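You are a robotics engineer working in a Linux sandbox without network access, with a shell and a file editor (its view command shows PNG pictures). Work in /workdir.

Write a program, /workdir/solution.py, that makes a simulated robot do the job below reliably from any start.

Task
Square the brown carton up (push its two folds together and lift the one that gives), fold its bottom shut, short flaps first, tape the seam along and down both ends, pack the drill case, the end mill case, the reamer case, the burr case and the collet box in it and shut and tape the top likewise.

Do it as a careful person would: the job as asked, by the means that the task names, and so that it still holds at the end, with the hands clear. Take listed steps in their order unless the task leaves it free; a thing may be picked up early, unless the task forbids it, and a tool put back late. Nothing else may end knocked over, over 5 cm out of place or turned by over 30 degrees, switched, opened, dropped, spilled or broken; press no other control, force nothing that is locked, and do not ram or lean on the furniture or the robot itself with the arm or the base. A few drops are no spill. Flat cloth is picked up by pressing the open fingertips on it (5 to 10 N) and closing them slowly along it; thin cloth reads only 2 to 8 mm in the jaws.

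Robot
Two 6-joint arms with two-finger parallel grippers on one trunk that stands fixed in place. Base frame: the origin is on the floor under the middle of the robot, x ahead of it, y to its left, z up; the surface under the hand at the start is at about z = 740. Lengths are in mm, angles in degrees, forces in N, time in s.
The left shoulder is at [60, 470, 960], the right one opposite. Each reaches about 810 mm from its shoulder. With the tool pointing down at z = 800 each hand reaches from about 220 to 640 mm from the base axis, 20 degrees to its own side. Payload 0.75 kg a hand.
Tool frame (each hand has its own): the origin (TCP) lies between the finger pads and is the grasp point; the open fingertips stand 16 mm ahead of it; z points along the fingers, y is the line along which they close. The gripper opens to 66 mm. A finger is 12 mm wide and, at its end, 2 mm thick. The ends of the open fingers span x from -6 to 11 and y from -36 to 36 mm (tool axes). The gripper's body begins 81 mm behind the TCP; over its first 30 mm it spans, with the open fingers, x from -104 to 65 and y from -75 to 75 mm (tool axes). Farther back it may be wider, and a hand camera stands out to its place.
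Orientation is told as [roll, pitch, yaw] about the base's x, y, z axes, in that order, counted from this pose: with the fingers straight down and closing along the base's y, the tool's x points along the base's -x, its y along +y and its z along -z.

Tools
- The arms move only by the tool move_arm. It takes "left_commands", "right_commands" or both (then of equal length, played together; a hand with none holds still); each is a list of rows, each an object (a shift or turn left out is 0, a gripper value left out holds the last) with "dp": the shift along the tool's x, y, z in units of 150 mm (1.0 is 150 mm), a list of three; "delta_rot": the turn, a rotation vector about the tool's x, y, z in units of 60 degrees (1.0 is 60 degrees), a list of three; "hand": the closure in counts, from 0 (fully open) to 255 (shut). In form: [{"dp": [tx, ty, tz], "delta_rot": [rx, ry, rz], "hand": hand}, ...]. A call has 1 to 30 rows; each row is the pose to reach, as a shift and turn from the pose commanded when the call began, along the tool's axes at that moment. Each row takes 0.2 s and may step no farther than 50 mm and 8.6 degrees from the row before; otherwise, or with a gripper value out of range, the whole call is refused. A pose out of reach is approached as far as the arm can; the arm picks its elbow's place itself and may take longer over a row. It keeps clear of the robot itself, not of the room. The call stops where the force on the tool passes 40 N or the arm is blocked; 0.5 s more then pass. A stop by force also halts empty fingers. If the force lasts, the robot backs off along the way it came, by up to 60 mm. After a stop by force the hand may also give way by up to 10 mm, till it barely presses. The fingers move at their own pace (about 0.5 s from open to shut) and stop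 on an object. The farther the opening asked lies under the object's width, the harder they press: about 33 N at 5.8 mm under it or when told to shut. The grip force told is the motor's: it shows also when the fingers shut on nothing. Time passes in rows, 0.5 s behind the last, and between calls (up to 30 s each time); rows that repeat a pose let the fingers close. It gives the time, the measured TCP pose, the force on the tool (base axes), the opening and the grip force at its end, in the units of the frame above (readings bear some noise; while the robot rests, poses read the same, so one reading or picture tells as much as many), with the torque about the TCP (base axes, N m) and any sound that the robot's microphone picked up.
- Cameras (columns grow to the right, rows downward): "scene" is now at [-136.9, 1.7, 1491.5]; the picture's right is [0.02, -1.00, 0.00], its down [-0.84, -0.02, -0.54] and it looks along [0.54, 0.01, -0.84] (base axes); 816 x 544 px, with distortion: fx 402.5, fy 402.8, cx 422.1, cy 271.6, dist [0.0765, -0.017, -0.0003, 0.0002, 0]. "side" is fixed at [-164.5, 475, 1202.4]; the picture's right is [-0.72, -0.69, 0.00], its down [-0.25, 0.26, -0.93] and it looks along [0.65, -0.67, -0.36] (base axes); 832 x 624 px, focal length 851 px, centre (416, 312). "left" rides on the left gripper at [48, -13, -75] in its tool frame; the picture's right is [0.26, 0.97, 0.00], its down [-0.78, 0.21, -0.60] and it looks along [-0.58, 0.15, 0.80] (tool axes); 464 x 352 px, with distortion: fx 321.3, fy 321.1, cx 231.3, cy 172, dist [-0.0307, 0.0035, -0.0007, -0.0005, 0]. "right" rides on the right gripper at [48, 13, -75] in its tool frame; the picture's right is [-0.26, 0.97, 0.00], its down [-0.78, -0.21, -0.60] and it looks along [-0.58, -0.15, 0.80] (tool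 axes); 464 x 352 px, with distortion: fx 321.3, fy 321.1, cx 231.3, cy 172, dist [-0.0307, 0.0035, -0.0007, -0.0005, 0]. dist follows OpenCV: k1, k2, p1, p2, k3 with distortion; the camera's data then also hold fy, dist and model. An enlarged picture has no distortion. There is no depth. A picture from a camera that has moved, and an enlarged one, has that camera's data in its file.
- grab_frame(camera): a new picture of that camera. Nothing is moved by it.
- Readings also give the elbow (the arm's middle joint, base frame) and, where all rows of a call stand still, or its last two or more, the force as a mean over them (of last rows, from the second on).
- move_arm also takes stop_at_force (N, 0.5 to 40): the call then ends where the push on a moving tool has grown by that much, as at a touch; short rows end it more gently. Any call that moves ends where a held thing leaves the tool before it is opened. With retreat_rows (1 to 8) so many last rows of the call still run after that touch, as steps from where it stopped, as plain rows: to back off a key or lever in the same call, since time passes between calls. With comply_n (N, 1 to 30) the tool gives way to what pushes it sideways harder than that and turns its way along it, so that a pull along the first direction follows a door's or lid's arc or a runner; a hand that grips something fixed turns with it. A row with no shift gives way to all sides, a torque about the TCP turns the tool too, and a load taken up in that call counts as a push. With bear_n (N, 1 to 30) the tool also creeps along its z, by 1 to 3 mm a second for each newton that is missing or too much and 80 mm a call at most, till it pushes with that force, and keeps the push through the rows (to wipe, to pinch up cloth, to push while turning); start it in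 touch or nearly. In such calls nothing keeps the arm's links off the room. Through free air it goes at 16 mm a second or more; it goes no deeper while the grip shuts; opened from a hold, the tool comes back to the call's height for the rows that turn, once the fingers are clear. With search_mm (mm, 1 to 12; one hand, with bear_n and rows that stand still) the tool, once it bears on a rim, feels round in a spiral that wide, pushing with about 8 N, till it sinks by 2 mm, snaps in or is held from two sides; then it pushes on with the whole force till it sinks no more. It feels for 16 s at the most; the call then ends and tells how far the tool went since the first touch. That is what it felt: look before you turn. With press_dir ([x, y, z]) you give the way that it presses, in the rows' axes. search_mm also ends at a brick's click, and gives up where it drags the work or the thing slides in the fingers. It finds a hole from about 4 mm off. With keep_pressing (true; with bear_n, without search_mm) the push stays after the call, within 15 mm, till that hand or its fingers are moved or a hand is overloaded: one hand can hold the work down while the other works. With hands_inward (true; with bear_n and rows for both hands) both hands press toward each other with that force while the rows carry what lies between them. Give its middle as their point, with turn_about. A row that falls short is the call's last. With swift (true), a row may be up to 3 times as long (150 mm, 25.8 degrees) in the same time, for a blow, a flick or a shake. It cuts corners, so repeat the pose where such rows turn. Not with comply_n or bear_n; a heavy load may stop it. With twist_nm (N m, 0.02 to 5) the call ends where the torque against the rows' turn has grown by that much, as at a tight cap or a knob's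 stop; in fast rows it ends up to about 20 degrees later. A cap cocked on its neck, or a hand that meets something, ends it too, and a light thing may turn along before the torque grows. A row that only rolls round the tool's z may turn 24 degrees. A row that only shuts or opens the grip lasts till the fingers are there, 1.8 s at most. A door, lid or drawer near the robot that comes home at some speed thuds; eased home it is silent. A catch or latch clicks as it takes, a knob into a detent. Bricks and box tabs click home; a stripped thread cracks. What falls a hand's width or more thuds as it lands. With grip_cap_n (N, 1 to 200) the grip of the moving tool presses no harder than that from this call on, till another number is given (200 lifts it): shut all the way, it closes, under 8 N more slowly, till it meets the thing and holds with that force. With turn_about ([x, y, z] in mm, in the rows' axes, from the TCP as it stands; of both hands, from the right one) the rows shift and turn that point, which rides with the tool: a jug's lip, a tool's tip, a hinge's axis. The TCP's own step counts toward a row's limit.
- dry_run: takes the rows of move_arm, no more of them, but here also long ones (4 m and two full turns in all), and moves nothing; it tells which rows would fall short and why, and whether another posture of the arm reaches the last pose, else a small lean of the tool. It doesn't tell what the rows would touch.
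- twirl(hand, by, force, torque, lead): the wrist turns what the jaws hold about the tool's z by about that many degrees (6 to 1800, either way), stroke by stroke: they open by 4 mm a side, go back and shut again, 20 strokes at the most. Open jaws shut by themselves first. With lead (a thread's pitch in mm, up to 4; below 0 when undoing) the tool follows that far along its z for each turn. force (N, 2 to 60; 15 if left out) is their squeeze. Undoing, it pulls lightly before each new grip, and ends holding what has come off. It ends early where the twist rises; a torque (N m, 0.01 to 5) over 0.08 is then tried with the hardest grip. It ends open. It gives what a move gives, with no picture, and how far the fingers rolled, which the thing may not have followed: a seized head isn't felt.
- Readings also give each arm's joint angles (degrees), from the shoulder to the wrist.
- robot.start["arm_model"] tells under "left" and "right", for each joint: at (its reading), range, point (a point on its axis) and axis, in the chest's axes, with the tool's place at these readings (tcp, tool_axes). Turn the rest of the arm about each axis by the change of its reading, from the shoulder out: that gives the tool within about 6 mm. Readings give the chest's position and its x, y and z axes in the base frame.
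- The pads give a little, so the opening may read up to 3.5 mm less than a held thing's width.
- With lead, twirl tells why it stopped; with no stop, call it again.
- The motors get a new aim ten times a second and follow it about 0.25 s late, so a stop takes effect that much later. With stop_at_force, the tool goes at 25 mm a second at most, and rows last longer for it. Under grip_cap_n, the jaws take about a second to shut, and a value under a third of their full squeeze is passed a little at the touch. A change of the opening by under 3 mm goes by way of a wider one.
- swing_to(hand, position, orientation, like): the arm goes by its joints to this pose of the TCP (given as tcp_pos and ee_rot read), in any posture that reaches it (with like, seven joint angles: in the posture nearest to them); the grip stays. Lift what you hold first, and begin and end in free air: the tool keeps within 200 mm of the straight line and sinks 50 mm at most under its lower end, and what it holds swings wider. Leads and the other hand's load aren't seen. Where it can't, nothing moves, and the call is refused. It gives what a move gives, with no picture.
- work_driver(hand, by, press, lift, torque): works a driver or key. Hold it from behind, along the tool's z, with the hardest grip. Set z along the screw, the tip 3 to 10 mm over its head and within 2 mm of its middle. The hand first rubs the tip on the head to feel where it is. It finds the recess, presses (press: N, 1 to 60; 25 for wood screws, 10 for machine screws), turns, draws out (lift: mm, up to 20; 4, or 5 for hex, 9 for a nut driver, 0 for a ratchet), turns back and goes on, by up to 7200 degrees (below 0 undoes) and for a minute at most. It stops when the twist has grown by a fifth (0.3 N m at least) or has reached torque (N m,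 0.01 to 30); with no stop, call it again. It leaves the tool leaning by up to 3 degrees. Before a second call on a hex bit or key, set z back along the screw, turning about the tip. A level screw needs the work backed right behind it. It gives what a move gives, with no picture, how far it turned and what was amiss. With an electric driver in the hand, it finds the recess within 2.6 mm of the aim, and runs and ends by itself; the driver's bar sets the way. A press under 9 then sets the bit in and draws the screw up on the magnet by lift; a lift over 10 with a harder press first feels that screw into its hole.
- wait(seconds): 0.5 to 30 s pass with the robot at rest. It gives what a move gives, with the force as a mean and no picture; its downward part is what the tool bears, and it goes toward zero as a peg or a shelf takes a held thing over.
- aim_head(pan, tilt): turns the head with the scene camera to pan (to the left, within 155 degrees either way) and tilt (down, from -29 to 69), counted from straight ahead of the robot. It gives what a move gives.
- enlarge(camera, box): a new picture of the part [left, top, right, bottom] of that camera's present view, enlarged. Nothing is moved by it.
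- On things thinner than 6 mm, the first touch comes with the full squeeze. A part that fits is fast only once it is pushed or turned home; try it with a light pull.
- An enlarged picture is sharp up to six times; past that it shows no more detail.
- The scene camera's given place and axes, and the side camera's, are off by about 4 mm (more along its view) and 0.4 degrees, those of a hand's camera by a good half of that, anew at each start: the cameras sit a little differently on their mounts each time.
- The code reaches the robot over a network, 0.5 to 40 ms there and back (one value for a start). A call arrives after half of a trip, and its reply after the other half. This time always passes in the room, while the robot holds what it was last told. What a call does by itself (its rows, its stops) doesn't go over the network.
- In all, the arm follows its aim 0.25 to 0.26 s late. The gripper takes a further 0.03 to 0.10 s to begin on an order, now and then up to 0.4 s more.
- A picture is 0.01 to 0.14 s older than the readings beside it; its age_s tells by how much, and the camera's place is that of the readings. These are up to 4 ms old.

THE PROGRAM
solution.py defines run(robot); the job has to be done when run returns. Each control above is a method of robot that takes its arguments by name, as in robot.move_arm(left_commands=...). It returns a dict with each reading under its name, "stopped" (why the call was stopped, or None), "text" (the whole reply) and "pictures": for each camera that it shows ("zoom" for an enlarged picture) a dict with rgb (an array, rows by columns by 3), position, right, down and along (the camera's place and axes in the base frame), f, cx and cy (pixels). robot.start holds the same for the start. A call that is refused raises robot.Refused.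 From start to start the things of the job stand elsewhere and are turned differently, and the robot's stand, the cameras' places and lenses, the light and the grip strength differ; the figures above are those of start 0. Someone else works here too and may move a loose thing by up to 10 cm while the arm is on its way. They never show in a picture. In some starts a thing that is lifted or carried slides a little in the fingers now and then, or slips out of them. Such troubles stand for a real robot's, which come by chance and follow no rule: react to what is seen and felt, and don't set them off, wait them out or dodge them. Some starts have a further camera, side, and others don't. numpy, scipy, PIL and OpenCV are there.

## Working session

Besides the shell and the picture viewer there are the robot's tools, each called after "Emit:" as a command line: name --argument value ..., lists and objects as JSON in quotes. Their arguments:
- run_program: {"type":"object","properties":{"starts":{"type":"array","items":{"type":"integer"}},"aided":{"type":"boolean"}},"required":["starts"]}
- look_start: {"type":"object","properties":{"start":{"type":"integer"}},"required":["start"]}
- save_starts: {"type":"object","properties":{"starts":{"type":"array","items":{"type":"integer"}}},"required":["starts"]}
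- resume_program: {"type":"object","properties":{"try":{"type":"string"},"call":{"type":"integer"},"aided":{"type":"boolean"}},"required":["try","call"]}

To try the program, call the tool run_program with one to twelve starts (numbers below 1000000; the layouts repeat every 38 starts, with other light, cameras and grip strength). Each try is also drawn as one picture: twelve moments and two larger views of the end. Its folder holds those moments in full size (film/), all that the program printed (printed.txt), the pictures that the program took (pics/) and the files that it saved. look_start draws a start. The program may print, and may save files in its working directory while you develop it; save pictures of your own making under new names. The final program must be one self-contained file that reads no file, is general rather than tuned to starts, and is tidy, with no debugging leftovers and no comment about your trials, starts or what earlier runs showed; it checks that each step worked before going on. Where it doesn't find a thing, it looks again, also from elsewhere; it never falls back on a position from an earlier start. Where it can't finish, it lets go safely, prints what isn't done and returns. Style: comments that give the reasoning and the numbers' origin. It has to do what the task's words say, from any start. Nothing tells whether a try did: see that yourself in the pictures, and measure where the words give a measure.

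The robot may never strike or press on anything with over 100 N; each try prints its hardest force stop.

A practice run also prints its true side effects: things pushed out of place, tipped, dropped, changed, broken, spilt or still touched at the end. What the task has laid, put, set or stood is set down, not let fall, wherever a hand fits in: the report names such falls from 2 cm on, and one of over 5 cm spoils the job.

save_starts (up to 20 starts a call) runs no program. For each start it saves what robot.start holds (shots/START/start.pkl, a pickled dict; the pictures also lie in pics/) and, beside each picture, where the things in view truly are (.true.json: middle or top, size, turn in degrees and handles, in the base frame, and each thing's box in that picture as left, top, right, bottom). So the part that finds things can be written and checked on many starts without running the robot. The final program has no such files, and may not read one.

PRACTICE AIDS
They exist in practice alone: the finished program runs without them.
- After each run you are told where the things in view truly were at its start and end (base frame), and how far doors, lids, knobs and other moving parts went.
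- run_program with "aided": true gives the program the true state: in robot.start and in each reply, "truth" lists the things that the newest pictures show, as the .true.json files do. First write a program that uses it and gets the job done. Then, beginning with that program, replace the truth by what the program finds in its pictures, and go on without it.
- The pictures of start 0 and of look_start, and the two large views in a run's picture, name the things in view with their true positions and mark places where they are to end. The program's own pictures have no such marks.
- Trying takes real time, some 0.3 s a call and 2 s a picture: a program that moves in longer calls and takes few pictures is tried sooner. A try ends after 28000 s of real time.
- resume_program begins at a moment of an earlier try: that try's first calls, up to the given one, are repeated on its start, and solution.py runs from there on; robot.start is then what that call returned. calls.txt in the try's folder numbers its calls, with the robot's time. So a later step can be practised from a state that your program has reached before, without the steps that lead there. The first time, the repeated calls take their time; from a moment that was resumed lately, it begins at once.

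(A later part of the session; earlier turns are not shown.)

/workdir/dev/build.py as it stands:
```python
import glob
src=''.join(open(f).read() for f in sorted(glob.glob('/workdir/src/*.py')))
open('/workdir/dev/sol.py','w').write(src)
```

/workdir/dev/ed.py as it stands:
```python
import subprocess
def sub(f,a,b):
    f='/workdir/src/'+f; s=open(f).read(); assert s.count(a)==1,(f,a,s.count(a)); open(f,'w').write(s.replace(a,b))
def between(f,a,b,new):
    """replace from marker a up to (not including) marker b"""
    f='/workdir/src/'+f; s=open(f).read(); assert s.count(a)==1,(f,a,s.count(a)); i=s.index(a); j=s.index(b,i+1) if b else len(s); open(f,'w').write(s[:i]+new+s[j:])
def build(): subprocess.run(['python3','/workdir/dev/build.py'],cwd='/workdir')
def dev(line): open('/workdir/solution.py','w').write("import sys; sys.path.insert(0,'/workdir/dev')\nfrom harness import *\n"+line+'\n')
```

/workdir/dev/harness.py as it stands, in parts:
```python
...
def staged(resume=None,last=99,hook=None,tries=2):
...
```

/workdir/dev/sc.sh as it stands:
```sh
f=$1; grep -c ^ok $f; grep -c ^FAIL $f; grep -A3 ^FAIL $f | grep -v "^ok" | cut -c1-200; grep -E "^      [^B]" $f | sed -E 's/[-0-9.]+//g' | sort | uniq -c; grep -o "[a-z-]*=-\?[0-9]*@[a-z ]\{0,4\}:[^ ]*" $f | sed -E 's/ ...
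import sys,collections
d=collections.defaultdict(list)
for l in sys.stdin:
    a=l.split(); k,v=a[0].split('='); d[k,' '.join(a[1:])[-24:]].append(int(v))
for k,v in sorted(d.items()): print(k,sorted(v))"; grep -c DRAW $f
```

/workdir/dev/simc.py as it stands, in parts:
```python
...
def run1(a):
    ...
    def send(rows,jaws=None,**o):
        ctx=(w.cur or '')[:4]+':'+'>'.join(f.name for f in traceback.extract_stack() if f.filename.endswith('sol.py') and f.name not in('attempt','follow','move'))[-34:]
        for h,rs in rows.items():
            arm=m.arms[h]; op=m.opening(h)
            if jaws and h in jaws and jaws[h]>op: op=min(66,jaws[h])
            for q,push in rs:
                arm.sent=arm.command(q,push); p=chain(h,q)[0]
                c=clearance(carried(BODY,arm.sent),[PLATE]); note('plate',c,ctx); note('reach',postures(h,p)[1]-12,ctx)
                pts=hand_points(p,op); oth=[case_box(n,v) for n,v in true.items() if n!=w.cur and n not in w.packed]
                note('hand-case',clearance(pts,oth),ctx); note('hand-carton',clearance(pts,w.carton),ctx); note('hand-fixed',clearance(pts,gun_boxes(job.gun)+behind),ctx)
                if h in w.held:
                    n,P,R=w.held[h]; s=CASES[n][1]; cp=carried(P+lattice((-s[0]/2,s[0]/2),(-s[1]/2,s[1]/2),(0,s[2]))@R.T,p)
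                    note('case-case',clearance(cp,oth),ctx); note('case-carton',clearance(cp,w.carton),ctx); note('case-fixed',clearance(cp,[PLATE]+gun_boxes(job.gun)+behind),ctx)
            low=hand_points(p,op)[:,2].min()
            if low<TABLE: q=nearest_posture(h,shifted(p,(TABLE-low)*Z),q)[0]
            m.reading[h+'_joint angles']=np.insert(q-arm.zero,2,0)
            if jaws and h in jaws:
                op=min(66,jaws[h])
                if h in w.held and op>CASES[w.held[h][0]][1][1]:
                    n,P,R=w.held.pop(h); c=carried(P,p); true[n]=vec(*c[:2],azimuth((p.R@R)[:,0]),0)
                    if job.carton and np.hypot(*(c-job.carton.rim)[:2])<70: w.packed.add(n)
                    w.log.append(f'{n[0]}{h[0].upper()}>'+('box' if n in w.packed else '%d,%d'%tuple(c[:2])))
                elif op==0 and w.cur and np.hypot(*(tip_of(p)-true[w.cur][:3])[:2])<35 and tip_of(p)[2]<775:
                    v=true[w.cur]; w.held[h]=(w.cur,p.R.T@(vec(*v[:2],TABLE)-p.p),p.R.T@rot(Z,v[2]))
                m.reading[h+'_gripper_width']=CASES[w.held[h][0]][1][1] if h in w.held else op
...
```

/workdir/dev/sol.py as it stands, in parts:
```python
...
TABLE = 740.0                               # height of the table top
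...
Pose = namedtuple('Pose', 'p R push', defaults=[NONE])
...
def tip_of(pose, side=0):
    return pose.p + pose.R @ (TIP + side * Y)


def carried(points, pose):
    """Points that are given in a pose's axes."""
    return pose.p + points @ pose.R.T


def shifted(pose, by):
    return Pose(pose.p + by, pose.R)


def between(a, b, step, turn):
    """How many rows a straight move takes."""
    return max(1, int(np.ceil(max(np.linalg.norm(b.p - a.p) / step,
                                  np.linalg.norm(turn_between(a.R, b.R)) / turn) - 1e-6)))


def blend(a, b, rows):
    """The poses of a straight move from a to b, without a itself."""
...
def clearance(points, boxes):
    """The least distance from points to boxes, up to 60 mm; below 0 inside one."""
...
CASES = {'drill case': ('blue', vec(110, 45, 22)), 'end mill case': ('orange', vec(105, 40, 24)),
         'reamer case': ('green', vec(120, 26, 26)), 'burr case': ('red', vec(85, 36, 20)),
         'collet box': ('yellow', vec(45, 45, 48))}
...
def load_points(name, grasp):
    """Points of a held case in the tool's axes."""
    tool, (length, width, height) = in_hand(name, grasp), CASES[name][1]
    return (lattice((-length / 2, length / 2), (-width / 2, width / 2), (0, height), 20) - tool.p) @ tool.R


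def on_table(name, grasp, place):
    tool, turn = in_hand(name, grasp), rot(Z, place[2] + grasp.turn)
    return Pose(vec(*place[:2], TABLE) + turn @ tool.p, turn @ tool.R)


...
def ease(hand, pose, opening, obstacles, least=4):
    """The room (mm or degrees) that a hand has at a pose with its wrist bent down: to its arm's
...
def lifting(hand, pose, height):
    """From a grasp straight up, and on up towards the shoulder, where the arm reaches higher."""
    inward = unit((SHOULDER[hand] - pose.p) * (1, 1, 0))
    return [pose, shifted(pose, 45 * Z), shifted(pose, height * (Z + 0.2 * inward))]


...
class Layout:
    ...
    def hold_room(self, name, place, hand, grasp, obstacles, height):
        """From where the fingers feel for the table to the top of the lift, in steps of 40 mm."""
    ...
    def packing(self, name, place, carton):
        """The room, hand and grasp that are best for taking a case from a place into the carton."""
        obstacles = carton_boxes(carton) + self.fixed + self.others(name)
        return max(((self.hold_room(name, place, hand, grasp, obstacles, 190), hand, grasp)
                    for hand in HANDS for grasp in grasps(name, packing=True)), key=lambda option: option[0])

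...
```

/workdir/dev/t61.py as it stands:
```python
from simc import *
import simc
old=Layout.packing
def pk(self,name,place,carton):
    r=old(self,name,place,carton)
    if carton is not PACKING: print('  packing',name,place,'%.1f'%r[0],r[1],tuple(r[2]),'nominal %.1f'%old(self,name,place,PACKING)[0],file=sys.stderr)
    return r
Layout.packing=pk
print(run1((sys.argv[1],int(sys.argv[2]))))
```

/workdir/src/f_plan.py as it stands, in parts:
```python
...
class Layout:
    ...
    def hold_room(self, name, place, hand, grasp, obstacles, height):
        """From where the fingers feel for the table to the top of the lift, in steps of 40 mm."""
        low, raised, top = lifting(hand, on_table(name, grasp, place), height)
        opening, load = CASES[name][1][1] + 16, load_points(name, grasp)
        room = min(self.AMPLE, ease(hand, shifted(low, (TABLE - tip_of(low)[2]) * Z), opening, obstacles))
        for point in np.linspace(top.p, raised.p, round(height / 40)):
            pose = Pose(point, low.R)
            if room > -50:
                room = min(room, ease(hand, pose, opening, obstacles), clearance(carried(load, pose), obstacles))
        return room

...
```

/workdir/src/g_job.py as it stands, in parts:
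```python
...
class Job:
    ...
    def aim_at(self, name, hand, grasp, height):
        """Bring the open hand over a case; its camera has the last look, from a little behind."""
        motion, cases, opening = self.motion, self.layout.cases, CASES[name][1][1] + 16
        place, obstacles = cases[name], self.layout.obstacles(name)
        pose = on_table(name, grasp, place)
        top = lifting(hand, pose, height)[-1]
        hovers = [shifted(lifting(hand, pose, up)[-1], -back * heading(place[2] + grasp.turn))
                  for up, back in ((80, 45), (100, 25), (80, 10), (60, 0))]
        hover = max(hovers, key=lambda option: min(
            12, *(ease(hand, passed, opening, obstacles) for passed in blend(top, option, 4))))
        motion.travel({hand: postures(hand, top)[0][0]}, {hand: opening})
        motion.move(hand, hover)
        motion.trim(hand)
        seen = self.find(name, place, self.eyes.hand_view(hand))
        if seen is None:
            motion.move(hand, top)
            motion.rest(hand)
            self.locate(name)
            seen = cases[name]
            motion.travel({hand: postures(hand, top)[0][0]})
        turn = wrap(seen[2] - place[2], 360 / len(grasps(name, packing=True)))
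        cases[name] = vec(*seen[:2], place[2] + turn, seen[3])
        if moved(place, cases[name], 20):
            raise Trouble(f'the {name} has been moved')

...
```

```bash
cd /workdir/dev; python3 - <<'EOF'
from ed import *
sub('f_plan.py','in steps of 40 mm','in steps of 25 mm')
sub('f_plan.py','round(height / 40)):','height // 25):')
sub('f_plan.py','            if room > -50:\n','            if room > -10:\n')
sub('g_job.py','''        top = lifting(hand, pose, height)[-1]
''','''        _, raised, top = lifting(hand, pose, height)
''')
sub('g_job.py','''        hover = max(hovers, key=lambda option: min(
            12, *(ease(hand, passed, opening, obstacles) for passed in blend(top, option, 4))))
''','''        hover = max(hovers, key=lambda option: min(12, *(
            ease(hand, passed, opening, obstacles) for passed in blend(top, option, 6) + blend(option, raised, 3))))
''')
build()
EOF
python3 t61.py 110_start114 0 2>/dev/null & python3 t61.py 102_start109 0 2>/dev/null; wait; python3 t61.py 112_start140 0 & python3 t61.py 101_start105 0; wait
```

```text
ok   102_start109 0 13s eL>572,370 cL>590,249 dL>545,158 | dL>box eL>box rL>box bL>box cL>box
      BAD hand-carton=-1@burr:pack>pick
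ok   110_start114 0 15s bL>557,220 eL>379,221 dL>289,203 rL>514,129 | dL>box eL>box rL>box bL>box cL>box
      BAD hand-carton=-2@ream:pack>pick
ok   112_start140 0 11s dL>587,311 cL>514,340 bL>438,295 | dL>box eL>box rL>box bL>box cL>box
      BAD hand-case=-2@dril:pack>pick
ok   101_start105 0 12s rL>502,206 cL>439,234 dL>349,203 bR>425,-759 | dL>box eL>box rL>box bR>box cL>box
      BAD hand-case=-1@ream:pack>pick  packing drill case [591.9 315.5 -88.    0. ] 3.4 left (180, 18, 0, 26) nominal 3.4
  packing drill case [591.9 315.5 -88.    0. ] 3.4 left (180, 18, 0, 26) nominal 3.4
  packing end mill case [320.6 191.1  55.5   0. ] 12.0 left (0, 18, 0, 26) nominal 12.0
  packing end mill case [320.6 191.1  55.5   0. ] 12.0 left (0, 18, 0, 26) nominal 12.0
  packing reamer case [499.5 195.2  -4.6   0. ] 12.0 left (0, 12, 0, 24) nominal 12.0
  packing reamer case [499.5 195.2  -4.6   0. ] 12.0 left (0, 12, 0, 24) nominal 12.0
  packing burr case [440.2 297.7 -91.4   0. ] 12.0 left (0, 6, 0, 22) nominal 12.0
  packing burr case [440.2 297.7 -91.4   0. ] 12.0 left (0, 6, 0, 22) nominal 12.0
  packing drill case [350.4 204.6 -90.1   0. ] 12.0 left (180, 18, 0, 26) nominal 12.0
  packing drill case [350.4 204.6 -90.1   0. ] 12.0 left (180, 18, 0, 26) nominal 12.0
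  packing end mill case [580.5 188.9  92.1   0. ] 10.3 left (180, 18, 0, 26) nominal 10.3
  packing end mill case [580.5 188.9  92.1   0. ] 10.3 left (180, 18, 0, 26) nominal 10.3
  packing collet box [518.1 340.8 -89.6   0. ] 12.0 left (0, 18, 0, 0) nominal 12.0
  packing collet box [518.1 340.8 -89.6   0. ] 12.0 left (0, 18, 0, 0) nominal 12.0
  packing reamer case [503.8 208.3 -90.    0. ] 0.9 left (180, 12, 0, 24) nominal 0.9
  packing reamer case [503.8 208.3 -90.    0. ] 0.9 left (180, 12, 0, 24) nominal 0.9
  packing burr case [ 429.5 -759.    87.9    0. ] 12.0 right (0, 6, 0, 22) nominal 12.0
  packing burr case [ 429.5 -759.    87.9    0. ] 12.0 right (0, 6, 0, 22) nominal 12.0
  packing collet box [441.7 232.9 -87.3   0. ] 12.0 left (0, 18, 0, 0) nominal 12.0
  packing collet box [441.7 232.9 -87.3   0. ] 12.0 left (0, 18, 0, 0) nominal 12.0
```

```bash
cd /workdir/dev; sed -i "s/'>'.join(f.name for f in traceback.extract_stack()/'>'.join(f.name+str(f.lineno) for f in traceback.extract_stack()/" simc.py; python3 t61.py 110_start114 0 2>/dev/null & python3 t61.py 102_start109 0 2>/dev/null; wait; grep -n "def pick" -A24 sol.py | cut -c1-130
```

```text
ok   102_start109 0 11s eL>572,370 cL>590,249 dL>545,158 | dL>box eL>box rL>box bL>box cL>box
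      BAD hand-carton=-1@burr:pack1974>pick1860
ok   110_start114 0 14s bL>557,220 eL>379,221 dL>289,203 rL>514,129 | dL>box eL>box rL>box bL>box cL>box
      BAD hand-carton=-2@ream:pack1974>pick1860
1851:    def pick(self, name, hand, grasp, height):
1852-        """Take a case and lift it. The cases are so low that the fingers first feel for the table."""
1853-        motion = self.motion
1854-        self.aim_at(name, hand, grasp, height)
1855-        path = lifting(hand, on_table(name, grasp, self.layout.cases[name]), height)
1856-        motion.move(hand, path[1])
1857-        motion.settle(hand)
1858-        upset, self.upset = self.upset, self.upset | {name}
1859-        gap = hand_points(path[0], motion.opening(hand))[:, 2].min() - TABLE
1860-        motion.move(hand, shifted(path[0], -gap * Z), shifted(path[0], -(gap + 3) * Z)._replace(push=-3 * Z), step=10)
1861-        self.sunk = (path[0].p[2] - gap - motion.pose(hand).p[2]) * Z
1862-        if self.sunk[2] < -13:
1863-            raise Trouble(f'the fingers came down on something, not beside the {name}')
1864-        path = [shifted(pose, -self.sunk) for pose in path]
1865-        motion.move(hand, path[0])
1866-        motion.grip({hand: 0}, grip_cap_n=200)
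1867-        self.check_held(name, hand)
1868-        self.held = name, hand, path
1869-        motion.move(hand, *path[1:], step=20)
1870-        self.check_held(name, hand)
1871-        self.upset = upset
1872-
1873-    def check_held(self, name, hand):
1874-        if not -6 < self.motion.opening(hand) - CASES[name][1][1] < 5:
1875-            raise Trouble(f'the {name} is not squarely in the jaws ({self.motion.opening(hand)} mm)')
```

```bash
cd /workdir/dev; python3 - <<'EOF'
from ed import *
between('f_plan.py','    def hold_room(','    def packing(','''    def hold_room(self, name, place, hand, grasp, obstacles, height):
        """From the top of the lift down to where the fingers feel for the table."""
        low, raised, top = lifting(hand, on_table(name, grasp, place), height)
        feeling = shifted(low, (TABLE - tip_of(low)[2]) * Z)
        room, opening, load = self.AMPLE, CASES[name][1][1] + 16, load_points(name, grasp)
        for point in (*np.linspace(feeling.p, raised.p, 3), *np.linspace(top.p, raised.p, height // 35, False)):
            pose = Pose(point, low.R)
            if room > -10:
                room = min(room, ease(hand, pose, opening, obstacles), clearance(carried(load, pose), obstacles))
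        return room

''')
build()
EOF
python3 t61.py 110_start114 0 2>/dev/null & python3 t61.py 102_start109 0 2>/dev/null; wait
export OMP_NUM_THREADS=1 OPENBLAS_NUM_THREADS=1; cp sol.py ../solution.py; awk 'length>120' sol.py | wc -l; nohup python3 simc.py 0 7 8 9 > simc3.txt 2>&1 &
sleep 330; bash sc.sh simc3.txt
```

```text
ok   102_start109 0 18s eL>572,370 bL>558,250 cL>576,144 dL>484,204 | dL>box eL>box rL>box bL>box cL>box
ok   110_start114 0 22s bL>557,220 eL>379,221 dL>289,203 rR>560,-745 | dL>box eL>box rR>box bL>box cL>box
0
36
0
('hand-carton', '955>improve1940>pick1860') [-1]
('hand-case', 'pack1974>pick1860') [-2, -1]
('hand-fixed', '955>improve1940>pick1860') [-3, -2]
0
```

```bash
cd /workdir/dev; python3 - <<'EOF'
from ed import *
dev("run=staged(None,99,None,3)")
EOF
```

```text
(no output)
```

Emit:
run_program --starts '[151,152,153,154,155,156,157,158,159,160,161,162]' --aided true

```text
start 151: the program ran to its end; ended at 1345 s after 661 calls; force stops 0; side effects: none; picture: runs/114_start151/film.png
truly, at the start (base frame, mm): brown carton middle [453.0, -214.0, 742.0], turned -67.0 degrees; drill case middle [428.0, -54.0, 751.0], turned -1.0 degrees; brown carton inside top [414.0, -231.0, 818.0], turned -67.0 degrees; end mill case middle [340.0, 44.0, 752.0], turned -159.0 degrees; reamer case middle [616.0, -70.0, 753.0], turned 173.0 degrees; burr case middle [532.0, 69.0, 750.0], turned -71.0 degrees; collet box middle [426.0, 202.0, 764.0], turned -92.0 degrees; brown carton left bottom flap middle [367.0, -223.0, 748.0], turned to 0.0 degrees (shut 90.0, open 0.0); brown carton front bottom flap middle [373.0, -248.0, 742.0], turned to 0.0 degrees (shut 90.0, open 0.0); brown carton back bottom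 flap middle [432.0, -386.0, 751.0], turned to 0.0 degrees (shut 90.0, open 0.0); brown carton left wall middle [443.0, -191.0, 748.0], turned to 2.0 degrees (shut 90.0, open 0.0); brown carton right bottom flap middle [446.0, -407.0, 744.0], turned to -0.0 degrees (shut 90.0, open 0.0); brown carton back wall middle [512.0, -352.0, 751.0], turned to 178.0 degrees (shut 90.0, open 0.0); brown carton right wall middle [522.0, -375.0, 744.0], turned to 2.0 degrees (shut 90.0, open 0.0); brown carton left top flap middle [519.0, -159.0, 748.0], turned to 0.0 degrees (shut 90.0, open 0.0); brown carton front top flap middle [532.0, -180.0, 742.0], turned to 0.0 degrees (shut 90.0, open 0.0)
truly, at the end (base frame, mm): brown carton middle [451.0, -40.0, 790.0], turned -39.0 degrees; drill case middle [455.0, -131.0, 758.0], turned 48.0 degrees; brown carton inside top [403.0, -99.0, 748.0], turned -39.0 degrees; end mill case middle [358.0, -66.0, 759.0], turned 53.0 degrees; reamer case middle [410.0, -98.0, 756.0], turned -128.0 degrees; burr case middle [384.0, -121.0, 779.0], turned 52.0 degrees; collet box middle [432.0, -65.0, 793.0], turned -131.0 degrees; brown carton back top flap middle [382.0, -132.0, 838.0], turned to 90.1 degrees (shut 90.0, open 0.0); brown carton right top flap middle [453.0, -141.0, 834.0], turned to 90.0 degrees (shut 90.0, open 0.0); brown carton back wall middle [357.0, -162.0, 790.0], turned to 91.6 degrees (shut 90.0, open 0.0); brown carton right wall middle [483.0, -165.0, 790.0], turned to 88.4 degrees (shut 90.0, open 0.0); blue tape gun middle [535.0, -641.0, 769.0], turned 25.0 degrees
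truly, parts that move: brown carton left bottom flap turns from 90 (shut) to 0 (open) degrees: 0 at the start, 0 to 160.1 on the way, 89.7 at the end; brown carton front bottom flap turns from 90 (shut) to 0 (open) degrees: 0 at the start, -0.1 to 90.5 on the way, 90 at the end; brown carton back bottom flap turns from 90 (shut) to 0 (open) degrees: 0 at the start, -1.5 to 90.5 on the way, 90 at the end; brown carton left wall turns from 90 (shut) to 0 (open) degrees: 2 at the start, 2 to 98 on the way, 88.4 at the end; brown carton right bottom flap turns from 90 (shut) to 0 (open) degrees: -0 at the start, -0 to 162 on the way, 89.7 at the end; brown carton back wall turns from 90 (shut) to 0 (open) degrees: 178 at the start, 82 to 178 on the way, 91.6 at the end; brown carton right wall turns from 90 (shut) to 0 (open) degrees: 2 at the start, 2 to 98 on the way, 88.4 at the end; brown carton left top flap turns from 90 (shut) to 0 (open) degrees: 0 at the start, 0 to 145.2 on the way, 90 at the end

start 152: the program ran to its end; ended at 1271 s after 631 calls; force stops 0; side effects: none; picture: runs/114_start152/film.png
truly, at the start (base frame, mm): brown carton middle [445.0, -277.0, 742.0], turned -82.0 degrees; drill case middle [347.0, -48.0, 751.0], turned 27.0 degrees; brown carton inside top [404.0, -283.0, 818.0], turned -82.0 degrees; end mill case middle [417.0, 79.0, 752.0], turned -27.0 degrees; reamer case middle [510.0, -49.0, 753.0], turned 66.0 degrees; burr case middle [599.0, 130.0, 750.0], turned 26.0 degrees; collet box middle [475.0, 209.0, 764.0], turned -87.0 degrees; brown carton back wall middle [466.0, -426.0, 751.0], turned to 178.0 degrees (shut 90.0, open 0.0); brown carton back bottom flap middle [381.0, -438.0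, 751.0], turned to 0.0 degrees (shut 90.0, open 0.0); brown carton back top flap middle [552.0, -414.0, 751.0], turned to 0.0 degrees (shut 90.0, open 0.0); brown carton right bottom flap middle [388.0, -462.0, 744.0], turned to -0.0 degrees (shut 90.0, open 0.0); brown carton left wall middle [442.0, -252.0, 748.0], turned to 2.0 degrees (shut 90.0, open 0.0); brown carton front bottom flap middle [360.0, -289.0, 742.0], turned to 0.0 degrees (shut 90.0, open 0.0); brown carton left bottom flap middle [360.0, -264.0, 748.0], turned to 0.0 degrees (shut 90.0, open 0.0); brown carton front top flap middle [531.0, -265.0, 742.0], turned to 0.0 degrees (shut 90.0, open 0.0); brown carton left top flap middle [523.0, -241.0, 748.0], turned to 0.0 degrees (shut 90.0, open 0.0)
truly, at the end (base frame, mm): brown carton middle [455.0, -44.0, 790.0], turned -41.0 degrees; drill case middle [453.0, -140.0, 758.0], turned -131.0 degrees; brown carton inside top [404.0, -102.0, 748.0], turned -41.0 degrees; end mill case middle [368.0, -66.0, 759.0], turned 51.0 degrees; reamer case middle [416.0, -97.0, 756.0], turned 48.0 degrees; burr case middle [384.0, -124.0, 779.0], turned -133.0 degrees; collet box middle [433.0, -70.0, 793.0], turned -132.0 degrees; brown carton back top flap middle [383.0, -135.0, 838.0], turned to 90.0 degrees (shut 90.0, open 0.0); brown carton right top flap middle [453.0, -147.0, 834.0], turned to 90.1 degrees (shut 90.0, open 0.0); blue tape gun middle [503.0, -609.0, 769.0], turned 8.0 degrees; brown carton back wall middle [358.0, -164.0, 790.0], turned to 92.0 degrees (shut 90.0, open 0.0); brown carton right wall middle [483.0, -171.0, 790.0], turned to 88.0 degrees (shut 90.0, open 0.0)
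truly, parts that move: brown carton back wall turns from 90 (shut) to 0 (open) degrees: 178 at the start, 82.5 to 178 on the way, 92 at the end; brown carton back bottom flap turns from 90 (shut) to 0 (open) degrees: 0 at the start, -1.5 to 90.4 on the way, 90 at the end; brown carton back top flap turns from 90 (shut) to 0 (open) degrees: 0 at the start, -125 to 90.3 on the way, 90 at the end; brown carton right bottom flap turns from 90 (shut) to 0 (open) degrees: -0 at the start, -0 to 161.5 on the way, 89.7 at the end; brown carton left wall turns from 90 (shut) to 0 (open) degrees: 2 at the start, 2 to 97.5 on the way, 88 at the end; brown carton front bottom flap turns from 90 (shut) to 0 (open) degrees: 0 at the start, 0 to 90.4 on the way, 90 at the end; brown carton left bottom flap turns from 90 (shut) to 0 (open) degrees: 0 at the start, 0 to 158.5 on the way, 89.7 at the end; brown carton front top flap turns from 90 (shut) to 0 (open) degrees: 0 at the start, -121.6 to 90.3 on the way, 90.3 at the end

start 153: the program ran to its end; ended at 605 s after 293 calls; force stops 0; side effects: none; picture: runs/114_start153/film.png
truly, at the start (base frame, mm): brown carton middle [460.0, -188.0, 742.0], turned -76.0 degrees; drill case middle [316.0, -5.0, 751.0], turned 39.0 degrees; brown carton inside top [419.0, -198.0, 818.0], turned -76.0 degrees; end mill case middle [331.0, 156.0, 752.0], turned 160.0 degrees; reamer case middle [609.0, -37.0, 753.0], turned -107.0 degrees; burr case middle [479.0, 86.0, 750.0], turned 76.0 degrees; collet box middle [573.0, 118.0, 764.0], turned 173.0 degrees; brown carton left bottom flap middle [374.0, -184.0, 748.0], turned to 0.0 degrees (shut 90.0, open 0.0); brown carton front bottom flap middle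 [376.0, -209.0, 742.0], turned to 0.0 degrees (shut 90.0, open 0.0); brown carton left wall middle [454.0, -164.0, 748.0], turned to 2.0 degrees (shut 90.0, open 0.0); brown carton back bottom flap middle [414.0, -355.0, 751.0], turned to 0.0 degrees (shut 90.0, open 0.0); brown carton back wall middle [497.0, -333.0, 751.0], turned to 178.0 degrees (shut 90.0, open 0.0); brown carton right bottom flap middle [424.0, -378.0, 744.0], turned to -0.0 degrees (shut 90.0, open 0.0); brown carton left top flap middle [533.0, -143.0, 748.0], turned to 0.0 degrees (shut 90.0, open 0.0); brown carton front top flap middle [543.0, -166.0, 742.0], turned to 0.0 degrees (shut 90.0, open 0.0); brown carton back top flap middle [581.0, -312.0, 751.0], turned to 0.0 degrees (shut 90.0, open 0.0)
truly, at the end (base frame, mm): brown carton middle [348.0, -13.0, 742.0], turned -53.0 degrees; drill case middle [392.0, 194.0, 751.0], turned -90.0 degrees; brown carton inside top [314.0, -38.0, 818.0], turned -53.0 degrees; end mill case middle [555.0, 256.0, 752.0], turned -90.0 degrees; reamer case middle [572.0, -739.0, 753.0], turned -87.0 degrees; burr case middle [465.0, 270.0, 750.0], turned -92.0 degrees; collet box middle [551.0, 168.0, 764.0], turned -91.0 degrees; brown carton back bottom flap middle [335.0, -140.0, 862.0], turned to 0.0 degrees (shut 90.0, open 0.0); brown carton back wall middle [404.0, -88.0, 862.0], turned to 128.9 degrees (shut 90.0, open 0.0); brown carton right bottom flap middle [371.0, -181.0, 801.0], turned to 0.1 degrees (shut 90.0, open 0.0)
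truly, parts that move: brown carton left bottom flap turns from 90 (shut) to 0 (open) degrees: 0 at the start, 0 to 0 on the way, 0 at the end; brown carton front bottom flap turns from 90 (shut) to 0 (open) degrees: 0 at the start, 0 to 0.6 on the way, 0.6 at the end; brown carton left wall turns from 90 (shut) to 0 (open) degrees: 2 at the start, 2 to 99.2 on the way, 51.1 at the end; brown carton back bottom flap turns from 90 (shut) to 0 (open) degrees: 0 at the start, 0 to 0 on the way, 0 at the end; brown carton back wall turns from 90 (shut) to 0 (open) degrees: 178 at the start, 80.8 to 178 on the way, 128.9 at the end; brown carton right bottom flap turns from 90 (shut) to 0 (open) degrees: -0 at the start, -0 to 0.1 on the way, 0.1 at the end; brown carton left top flap turns from 90 (shut) to 0 (open) degrees: 0 at the start, 0 to 0.5 on the way, 0.5 at the end; brown carton front top flap turns from 90 (shut) to 0 (open) degrees: 0 at the start, 0 to 0.1 on the way, 0.1 at the end

start 154: the program ran to its end; ended at 1389 s after 713 calls; force stops 0; side effects: none; picture: runs/114_start154/film.png
truly, at the start (base frame, mm): brown carton middle [346.0, -121.0, 742.0], turned -39.0 degrees; drill case middle [403.0, 314.0, 751.0], turned -107.0 degrees; brown carton inside top [319.0, -154.0, 818.0], turned -39.0 degrees; end mill case middle [349.0, 184.0, 752.0], turned 9.0 degrees; reamer case middle [418.0, 69.0, 753.0], turned -48.0 degrees; burr case middle [589.0, 222.0, 750.0], turned -120.0 degrees; collet box middle [302.0, 80.0, 764.0], turned -85.0 degrees; brown carton left wall middle [326.0, -105.0, 748.0], turned to 2.0 degrees (shut 90.0, open 0.0); brown carton left top flap middle [378.0, -41.0, 748.0], turned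 to 0.0 degrees (shut 90.0, open 0.0); brown carton front top flap middle [400.0, -53.0, 742.0], turned to 0.0 degrees (shut 90.0, open 0.0); brown carton left bottom flap middle [274.0, -169.0, 748.0], turned to 0.0 degrees (shut 90.0, open 0.0); brown carton front bottom flap middle [292.0, -188.0, 742.0], turned to 0.0 degrees (shut 90.0, open 0.0); brown carton back wall middle [462.0, -215.0, 751.0], turned to 178.0 degrees (shut 90.0, open 0.0); brown carton back top flap middle [517.0, -147.0, 751.0], turned to 0.0 degrees (shut 90.0, open 0.0); brown carton back bottom flap middle [408.0, -282.0, 751.0], turned to 0.0 degrees (shut 90.0, open 0.0); brown carton right bottom flap middle [430.0, -295.0, 744.0], turned to -0.0 degrees (shut 90.0, open 0.0)
truly, at the end (base frame, mm): brown carton middle [452.0, -47.0, 790.0], turned -39.0 degrees; drill case middle [452.0, -131.0, 758.0], turned -129.0 degrees; brown carton inside top [404.0, -107.0, 748.0], turned -39.0 degrees; end mill case middle [366.0, -67.0, 759.0], turned -130.0 degrees; reamer case middle [407.0, -101.0, 756.0], turned 53.0 degrees; burr case middle [387.0, -124.0, 779.0], turned 51.0 degrees; collet box middle [434.0, -71.0, 793.0], turned -127.0 degrees; blue tape gun middle [498.0, -445.0, 769.0], turned -7.0 degrees; brown carton back top flap middle [381.0, -139.0, 838.0], turned to 90.1 degrees (shut 90.0, open 0.0); brown carton right top flap middle [454.0, -148.0, 834.0], turned to 90.2 degrees (shut 90.0, open 0.0); brown carton back wall middle [357.0, -169.0, 790.0], turned to 90.7 degrees (shut 90.0, open 0.0); brown carton right wall middle [484.0, -171.0, 790.0], turned to 89.3 degrees (shut 90.0, open 0.0)
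truly, parts that move: brown carton left wall turns from 90 (shut) to 0 (open) degrees: 2 at the start, 2 to 96.3 on the way, 89.3 at the end; brown carton left top flap turns from 90 (shut) to 0 (open) degrees: 0 at the start, 0 to 145.2 on the way, 90.1 at the end; brown carton front top flap turns from 90 (shut) to 0 (open) degrees: 0 at the start, -127.1 to 90.3 on the way, 90.3 at the end; brown carton left bottom flap turns from 90 (shut) to 0 (open) degrees: 0 at the start, -0.1 to 161.7 on the way, 89.7 at the end; brown carton front bottom flap turns from 90 (shut) to 0 (open) degrees: 0 at the start, -0.5 to 90.9 on the way, 90 at the end; brown carton back wall turns from 90 (shut) to 0 (open) degrees: 178 at the start, 83.7 to 178 on the way, 90.7 at the end; brown carton back top flap turns from 90 (shut) to 0 (open) degrees: 0 at the start, -129.4 to 90.3 on the way, 90.1 at the end; brown carton back bottom flap turns from 90 (shut) to 0 (open) degrees: 0 at the start, -0.8 to 90.8 on the way, 90 at the end

start 155: the program ran to its end; ended at 1176 s after 580 calls; force stops 0; side effects: none; picture: runs/114_start155/film.png
truly, at the start (base frame, mm): brown carton middle [435.0, -74.0, 742.0], turned -83.0 degrees; drill case middle [443.0, 242.0, 751.0], turned -17.0 degrees; brown carton inside top [394.0, -80.0, 818.0], turned -83.0 degrees; end mill case middle [648.0, 266.0, 752.0], turned 12.0 degrees; reamer case middle [330.0, 166.0, 753.0], turned 176.0 degrees; burr case middle [357.0, 362.0, 750.0], turned 90.0 degrees; collet box middle [486.0, 162.0, 764.0], turned -6.0 degrees; brown carton left bottom flap middle [350.0, -60.0, 748.0], turned to 0.0 degrees (shut 90.0, open 0.0); brown carton front bottom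 flap middle [350.0, -85.0, 742.0], turned to 0.0 degrees (shut 90.0, open 0.0); brown carton left wall middle [432.0, -49.0, 748.0], turned to 2.0 degrees (shut 90.0, open 0.0); brown carton back bottom flap middle [369.0, -234.0, 751.0], turned to 0.0 degrees (shut 90.0, open 0.0); brown carton right bottom flap middle [376.0, -258.0, 744.0], turned to -0.0 degrees (shut 90.0, open 0.0); brown carton back wall middle [455.0, -223.0, 751.0], turned to 178.0 degrees (shut 90.0, open 0.0); brown carton left top flap middle [514.0, -39.0, 748.0], turned to 0.0 degrees (shut 90.0, open 0.0); brown carton front top flap middle [521.0, -63.0, 742.0], turned to 0.0 degrees (shut 90.0, open 0.0); brown carton right wall middle [458.0, -248.0, 744.0], turned to 2.0 degrees (shut 90.0, open 0.0)
truly, at the end (base frame, mm): brown carton middle [450.0, -42.0, 790.0], turned -40.0 degrees; drill case middle [446.0, -134.0, 758.0], turned -132.0 degrees; brown carton inside top [400.0, -101.0, 748.0], turned -40.0 degrees; end mill case middle [358.0, -62.0, 759.0], turned -127.0 degrees; reamer case middle [401.0, -98.0, 756.0], turned -131.0 degrees; burr case middle [386.0, -118.0, 779.0], turned 52.0 degrees; collet box middle [432.0, -67.0, 793.0], turned 139.0 degrees; blue tape gun middle [502.0, -402.0, 769.0], turned 12.0 degrees; brown carton back top flap middle [378.0, -133.0, 838.0], turned to 90.0 degrees (shut 90.0, open 0.0); brown carton right top flap middle [450.0, -144.0, 834.0], turned to 90.1 degrees (shut 90.0, open 0.0); brown carton back wall middle [354.0, -162.0, 790.0], turned to 91.5 degrees (shut 90.0, open 0.0); brown carton right wall middle [480.0, -168.0, 790.0], turned to 88.5 degrees (shut 90.0, open 0.0); brown carton front top flap middle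 [425.0, -71.0, 838.0], turned to 90.3 degrees (shut 90.0, open 0.0)
truly, parts that move: brown carton left bottom flap turns from 90 (shut) to 0 (open) degrees: 0 at the start, 0 to 162.6 on the way, 89.7 at the end; brown carton front bottom flap turns from 90 (shut) to 0 (open) degrees: 0 at the start, -0.3 to 90.5 on the way, 90 at the end; brown carton left wall turns from 90 (shut) to 0 (open) degrees: 2 at the start, 2 to 97.3 on the way, 88.5 at the end; brown carton back bottom flap turns from 90 (shut) to 0 (open) degrees: 0 at the start, -1.5 to 90.5 on the way, 90 at the end; brown carton right bottom flap turns from 90 (shut) to 0 (open) degrees: -0 at the start, -0 to 163.4 on the way, 89.7 at the end; brown carton back wall turns from 90 (shut) to 0 (open) degrees: 178 at the start, 82.7 to 178 on the way, 91.5 at the end; brown carton left top flap turns from 90 (shut) to 0 (open) degrees: 0 at the start, 0 to 145.2 on the way, 90 at the end; brown carton front top flap turns from 90 (shut) to 0 (open) degrees: 0 at the start, -123.1 to 90.3 on the way, 90.3 at the end

start 156: the program ran to its end; ended at 1279 s after 635 calls; force stops 1, the hardest at 43 N; side effects: none; picture: runs/114_start156/film.png
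truly, at the start (base frame, mm): brown carton middle [390.0, -263.0, 742.0], turned -84.0 degrees; drill case middle [349.0, -57.0, 751.0], turned -40.0 degrees; brown carton inside top [348.0, -267.0, 818.0], turned -84.0 degrees; end mill case middle [398.0, 50.0, 752.0], turned 163.0 degrees; reamer case middle [533.0, -36.0, 753.0], turned -38.0 degrees; burr case middle [344.0, 133.0, 750.0], turned -3.0 degrees; collet box middle [515.0, 61.0, 764.0], turned 113.0 degrees; brown carton left bottom flap middle [305.0, -247.0, 748.0], turned to 0.0 degrees (shut 90.0, open 0.0); brown carton front bottom flap middle [304.0, -272.0, 742.0], turned to 0.0 degrees (shut 90.0, open 0.0); brown carton left wall middle [387.0, -238.0, 748.0], turned to 2.0 degrees (shut 90.0, open 0.0); brown carton left top flap middle [469.0, -229.0, 748.0], turned to 0.0 degrees (shut 90.0, open 0.0); brown carton back bottom flap middle [320.0, -421.0, 751.0], turned to 0.0 degrees (shut 90.0, open 0.0); brown carton back wall middle [406.0, -412.0, 751.0], turned to 178.0 degrees (shut 90.0, open 0.0); brown carton front top flap middle [475.0, -253.0, 742.0], turned to 0.0 degrees (shut 90.0, open 0.0); brown carton right bottom flap middle [327.0, -446.0, 744.0], turned to -0.0 degrees (shut 90.0, open 0.0); brown carton right wall middle [409.0, -437.0, 744.0], turned to 2.0 degrees (shut 90.0, open 0.0)
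truly, at the end (base frame, mm): brown carton middle [449.0, -43.0, 790.0], turned -39.0 degrees; drill case middle [447.0, -131.0, 758.0], turned -131.0 degrees; brown carton inside top [400.0, -103.0, 748.0], turned -39.0 degrees; end mill case middle [356.0, -59.0, 759.0], turned 51.0 degrees; reamer case middle [399.0, -102.0, 756.0], turned 52.0 degrees; burr case middle [384.0, -123.0, 779.0], turned 49.0 degrees; collet box middle [425.0, -71.0, 793.0], turned -128.0 degrees; brown carton back top flap middle [378.0, -134.0, 838.0], turned to 90.1 degrees (shut 90.0, open 0.0); blue tape gun middle [422.0, -652.0, 769.0], turned 33.0 degrees; brown carton right top flap middle [450.0, -144.0, 834.0], turned to 90.1 degrees (shut 90.0, open 0.0); brown carton back wall middle [354.0, -164.0, 790.0], turned to 91.0 degrees (shut 90.0, open 0.0); brown carton right wall middle [480.0, -168.0, 790.0], turned to 89.0 degrees (shut 90.0, open 0.0)
truly, parts that move: brown carton left bottom flap turns from 90 (shut) to 0 (open) degrees: 0 at the start, 0 to 162 on the way, 89.7 at the end; brown carton front bottom flap turns from 90 (shut) to 0 (open) degrees: 0 at the start, -0.1 to 90.6 on the way, 90 at the end; brown carton left wall turns from 90 (shut) to 0 (open) degrees: 2 at the start, 2 to 98.9 on the way, 89 at the end; brown carton left top flap turns from 90 (shut) to 0 (open) degrees: 0 at the start, 0 to 145.2 on the way, 90 at the end; brown carton back bottom flap turns from 90 (shut) to 0 (open) degrees: 0 at the start, -1.5 to 90.6 on the way, 90 at the end; brown carton back wall turns from 90 (shut) to 0 (open) degrees: 178 at the start, 81.1 to 178 on the way, 91 at the end; brown carton front top flap turns from 90 (shut) to 0 (open) degrees: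 0 at the start, -126 to 90.3 on the way, 90.3 at the end; brown carton right bottom flap turns from 90 (shut) to 0 (open) degrees: -0 at the start, -0 to 162.1 on the way, 89.7 at the end

start 157: the program ran to its end; ended at 1486 s after 752 calls; force stops 0; side effects: none; picture: runs/114_start157/film.png
truly, at the start (base frame, mm): brown carton middle [385.0, -185.0, 742.0], turned -90.0 degrees; drill case middle [345.0, 5.0, 751.0], turned 0.0 degrees; brown carton inside top [343.0, -185.0, 818.0], turned -90.0 degrees; end mill case middle [316.0, 162.0, 752.0], turned 98.0 degrees; reamer case middle [591.0, -49.0, 753.0], turned 111.0 degrees; burr case middle [532.0, 224.0, 750.0], turned -44.0 degrees; collet box middle [395.0, 214.0, 764.0], turned -60.0 degrees; brown carton back top flap middle [471.0, -335.0, 751.0], turned to 0.0 degrees (shut 90.0, open 0.0); brown carton back wall middle [385.0, -335.0, 751.0], turned to 178.0 degrees (shut 90.0, open 0.0); brown carton right top flap middle [467.0, -360.0, 744.0], turned to -0.0 degrees (shut 90.0, open 0.0); brown carton right wall middle [385.0, -360.0, 744.0], turned to 2.0 degrees (shut 90.0, open 0.0); brown carton back bottom flap middle [299.0, -335.0, 751.0], turned to 0.0 degrees (shut 90.0, open 0.0); brown carton right bottom flap middle [303.0, -360.0, 744.0], turned to -0.0 degrees (shut 90.0, open 0.0); brown carton front top flap middle [471.0, -185.0, 742.0], turned to 0.0 degrees (shut 90.0, open 0.0); brown carton left wall middle [385.0, -160.0, 748.0], turned to 2.0 degrees (shut 90.0, open 0.0); brown carton left bottom flap middle [303.0, -160.0, 748.0], turned to 0.0 degrees (shut 90.0, open 0.0)
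truly, at the end (base frame, mm): brown carton middle [460.0, -38.0, 790.0], turned -38.0 degrees; drill case middle [460.0, -123.0, 758.0], turned -130.0 degrees; brown carton inside top [412.0, -98.0, 748.0], turned -38.0 degrees; end mill case middle [371.0, -55.0, 759.0], turned -127.0 degrees; reamer case middle [417.0, -91.0, 756.0], turned -129.0 degrees; burr case middle [398.0, -111.0, 779.0], turned 51.0 degrees; collet box middle [443.0, -62.0, 793.0], turned 142.0 degrees; blue tape gun middle [406.0, -578.0, 769.0], turned 10.0 degrees; brown carton back top flap middle [389.0, -129.0, 838.0], turned to 90.2 degrees (shut 90.0, open 0.0); brown carton right top flap middle [462.0, -138.0, 834.0], turned to 90.0 degrees (shut 90.0, open 0.0); brown carton back wall middle [365.0, -159.0, 790.0], turned to 90.5 degrees (shut 90.0, open 0.0); brown carton right wall middle [492.0, -162.0, 790.0], turned to 89.5 degrees (shut 90.0, open 0.0)
truly, parts that move: brown carton back top flap turns from 90 (shut) to 0 (open) degrees: 0 at the start, -130.4 to 90.3 on the way, 90.2 at the end; brown carton back wall turns from 90 (shut) to 0 (open) degrees: 178 at the start, 80.5 to 178 on the way, 90.5 at the end; brown carton right top flap turns from 90 (shut) to 0 (open) degrees: -0 at the start, -0 to 148.1 on the way, 90 at the end; brown carton right wall turns from 90 (shut) to 0 (open) degrees: 2 at the start, 2 to 99.5 on the way, 89.5 at the end; brown carton back bottom flap turns from 90 (shut) to 0 (open) degrees: 0 at the start, -1.5 to 90.7 on the way, 90 at the end; brown carton right bottom flap turns from 90 (shut) to 0 (open) degrees: -0 at the start, -0 to 161.8 on the way, 89.7 at the end; brown carton front top flap turns from 90 (shut) to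 0 (open) degrees: 0 at the start, -125.2 to 90.3 on the way, 90.3 at the end; brown carton left wall turns from 90 (shut) to 0 (open) degrees: 2 at the start, 2 to 99.5 on the way, 89.5 at the end

start 158: the program ran to its end; ended at 1203 s after 597 calls; force stops 0; side effects: none; picture: runs/114_start158/film.png
truly, at the start (base frame, mm): brown carton middle [327.0, -155.0, 742.0], turned -66.0 degrees; drill case middle [352.0, 212.0, 751.0], turned -70.0 degrees; brown carton inside top [289.0, -172.0, 818.0], turned -66.0 degrees; end mill case middle [355.0, 33.0, 752.0], turned -140.0 degrees; reamer case middle [587.0, -93.0, 753.0], turned 153.0 degrees; burr case middle [543.0, 42.0, 750.0], turned 145.0 degrees; collet box middle [450.0, 121.0, 764.0], turned -6.0 degrees; brown carton back wall middle [388.0, -292.0, 751.0], turned to 178.0 degrees (shut 90.0, open 0.0); brown carton left wall middle [317.0, -132.0, 748.0], turned to 2.0 degrees (shut 90.0, open 0.0); brown carton back top flap middle [467.0, -257.0, 751.0], turned to 0.0 degrees (shut 90.0, open 0.0); brown carton back bottom flap middle [309.0, -327.0, 751.0], turned to 0.0 degrees (shut 90.0, open 0.0); brown carton right wall middle [398.0, -315.0, 744.0], turned to 2.0 degrees (shut 90.0, open 0.0); brown carton left top flap middle [392.0, -99.0, 748.0], turned to 0.0 degrees (shut 90.0, open 0.0); brown carton left bottom flap middle [242.0, -165.0, 748.0], turned to 0.0 degrees (shut 90.0, open 0.0); brown carton front top flap middle [406.0, -120.0, 742.0], turned to 0.0 degrees (shut 90.0, open 0.0); brown carton front bottom flap middle [248.0, -190.0, 742.0], turned to 0.0 degrees (shut 90.0, open 0.0)
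truly, at the end (base frame, mm): brown carton middle [450.0, -41.0, 790.0], turned -41.0 degrees; drill case middle [444.0, -139.0, 758.0], turned -132.0 degrees; brown carton inside top [400.0, -99.0, 748.0], turned -41.0 degrees; end mill case middle [360.0, -68.0, 759.0], turned 50.0 degrees; reamer case middle [411.0, -98.0, 756.0], turned 51.0 degrees; burr case middle [379.0, -123.0, 779.0], turned -129.0 degrees; collet box middle [428.0, -71.0, 793.0], turned 48.0 degrees; blue tape gun middle [404.0, -522.0, 769.0], turned 23.0 degrees; brown carton back top flap middle [379.0, -132.0, 838.0], turned to 90.1 degrees (shut 90.0, open 0.0); brown carton right top flap middle [449.0, -144.0, 834.0], turned to 90.0 degrees (shut 90.0, open 0.0); brown carton back wall middle [354.0, -161.0, 790.0], turned to 92.0 degrees (shut 90.0, open 0.0); brown carton right wall middle [479.0, -168.0, 790.0], turned to 88.0 degrees (shut 90.0, open 0.0)
truly, parts that move: brown carton back wall turns from 90 (shut) to 0 (open) degrees: 178 at the start, 81.6 to 178 on the way, 92 at the end; brown carton left wall turns from 90 (shut) to 0 (open) degrees: 2 at the start, 2 to 98.4 on the way, 88 at the end; brown carton back top flap turns from 90 (shut) to 0 (open) degrees: 0 at the start, -122 to 90.3 on the way, 90.1 at the end; brown carton back bottom flap turns from 90 (shut) to 0 (open) degrees: 0 at the start, -1.5 to 90.5 on the way, 90 at the end; brown carton right wall turns from 90 (shut) to 0 (open) degrees: 2 at the start, 2 to 98.4 on the way, 88 at the end; brown carton left top flap turns from 90 (shut) to 0 (open) degrees: 0 at the start, 0 to 145.1 on the way, 90 at the end; brown carton left bottom flap turns from 90 (shut) to 0 (open) degrees: 0 at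 the start, 0 to 159.1 on the way, 89.7 at the end; brown carton front top flap turns from 90 (shut) to 0 (open) degrees: 0 at the start, -125.3 to 90.3 on the way, 90.3 at the end

start 159: the program ran to its end; ended at 1152 s after 578 calls; force stops 0; side effects: none; picture: runs/114_start159/film.png
truly, at the start (base frame, mm): drill case middle [459.0, 215.0, 751.0], turned 14.0 degrees; brown carton inside top [318.0, -146.0, 818.0], turned -89.0 degrees; end mill case middle [317.0, 180.0, 752.0], turned 82.0 degrees; reamer case middle [515.0, 71.0, 753.0], turned -84.0 degrees; burr case middle [631.0, 80.0, 750.0], turned -41.0 degrees; collet box middle [612.0, 310.0, 764.0], turned -148.0 degrees; brown carton left wall middle [359.0, -120.0, 748.0], turned to 2.0 degrees (shut 90.0, open 0.0); brown carton left top flap middle [442.0, -117.0, 748.0], turned to 0.0 degrees (shut 90.0, open 0.0); brown carton front top flap middle [446.0, -142.0, 742.0], turned to 0.0 degrees (shut 90.0, open 0.0); brown carton back wall middle [364.0, -295.0, 751.0], turned to 178.0 degrees (shut 90.0, open 0.0); brown carton left bottom flap middle [277.0, -122.0, 748.0], turned to 0.0 degrees (shut 90.0, open 0.0); brown carton front bottom flap middle [274.0, -147.0, 742.0], turned to 0.0 degrees (shut 90.0, open 0.0); brown carton back top flap middle [450.0, -292.0, 751.0], turned to 0.0 degrees (shut 90.0, open 0.0); brown carton right wall middle [365.0, -320.0, 744.0], turned to 2.0 degrees (shut 90.0, open 0.0); brown carton back bottom flap middle [278.0, -297.0, 751.0], turned to 0.0 degrees (shut 90.0, open 0.0); brown carton right top flap middle [447.0, -317.0, 744.0], turned to -0.0 degrees (shut 90.0, open 0.0)
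truly, at the end (base frame, mm): brown carton middle [456.0, -46.0, 790.0], turned -42.0 degrees; drill case middle [452.0, -130.0, 758.0], turned 48.0 degrees; brown carton inside top [405.0, -103.0, 748.0], turned -42.0 degrees; end mill case middle [369.0, -67.0, 759.0], turned 49.0 degrees; reamer case middle [410.0, -98.0, 756.0], turned 49.0 degrees; burr case middle [389.0, -126.0, 779.0], turned -131.0 degrees; collet box middle [441.0, -65.0, 793.0], turned -131.0 degrees; blue tape gun middle [536.0, -522.0, 769.0], turned 25.0 degrees; brown carton back top flap middle [384.0, -136.0, 838.0], turned to 90.1 degrees (shut 90.0, open 0.0); brown carton right top flap middle [454.0, -149.0, 834.0], turned to 90.1 degrees (shut 90.0, open 0.0); brown carton back wall middle [358.0, -165.0, 790.0], turned to 92.5 degrees (shut 90.0, open 0.0); brown carton right wall middle [483.0, -173.0, 790.0], turned to 87.5 degrees (shut 90.0, open 0.0)
truly, parts that move: brown carton left wall turns from 90 (shut) to 0 (open) degrees: 2 at the start, 2 to 98.6 on the way, 87.5 at the end; brown carton left top flap turns from 90 (shut) to 0 (open) degrees: 0 at the start, 0 to 145.2 on the way, 90 at the end; brown carton front top flap turns from 90 (shut) to 0 (open) degrees: 0 at the start, -122.1 to 90.3 on the way, 90.3 at the end; brown carton back wall turns from 90 (shut) to 0 (open) degrees: 178 at the start, 81.4 to 178 on the way, 92.5 at the end; brown carton left bottom flap turns from 90 (shut) to 0 (open) degrees: 0 at the start, 0 to 160.5 on the way, 89.7 at the end; brown carton front bottom flap turns from 90 (shut) to 0 (open) degrees: 0 at the start, -0.1 to 90.4 on the way, 90 at the end; brown carton back top flap turns from 90 (shut) to 0 (open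) degrees: 0 at the start, -123 to 90.3 on the way, 90.1 at the end; brown carton right wall turns from 90 (shut) to 0 (open) degrees: 2 at the start, 2 to 98.6 on the way, 87.5 at the end

start 160: the program ran to its end; ended at 1525 s after 781 calls; force stops 0; side effects: none; picture: runs/114_start160/film.png
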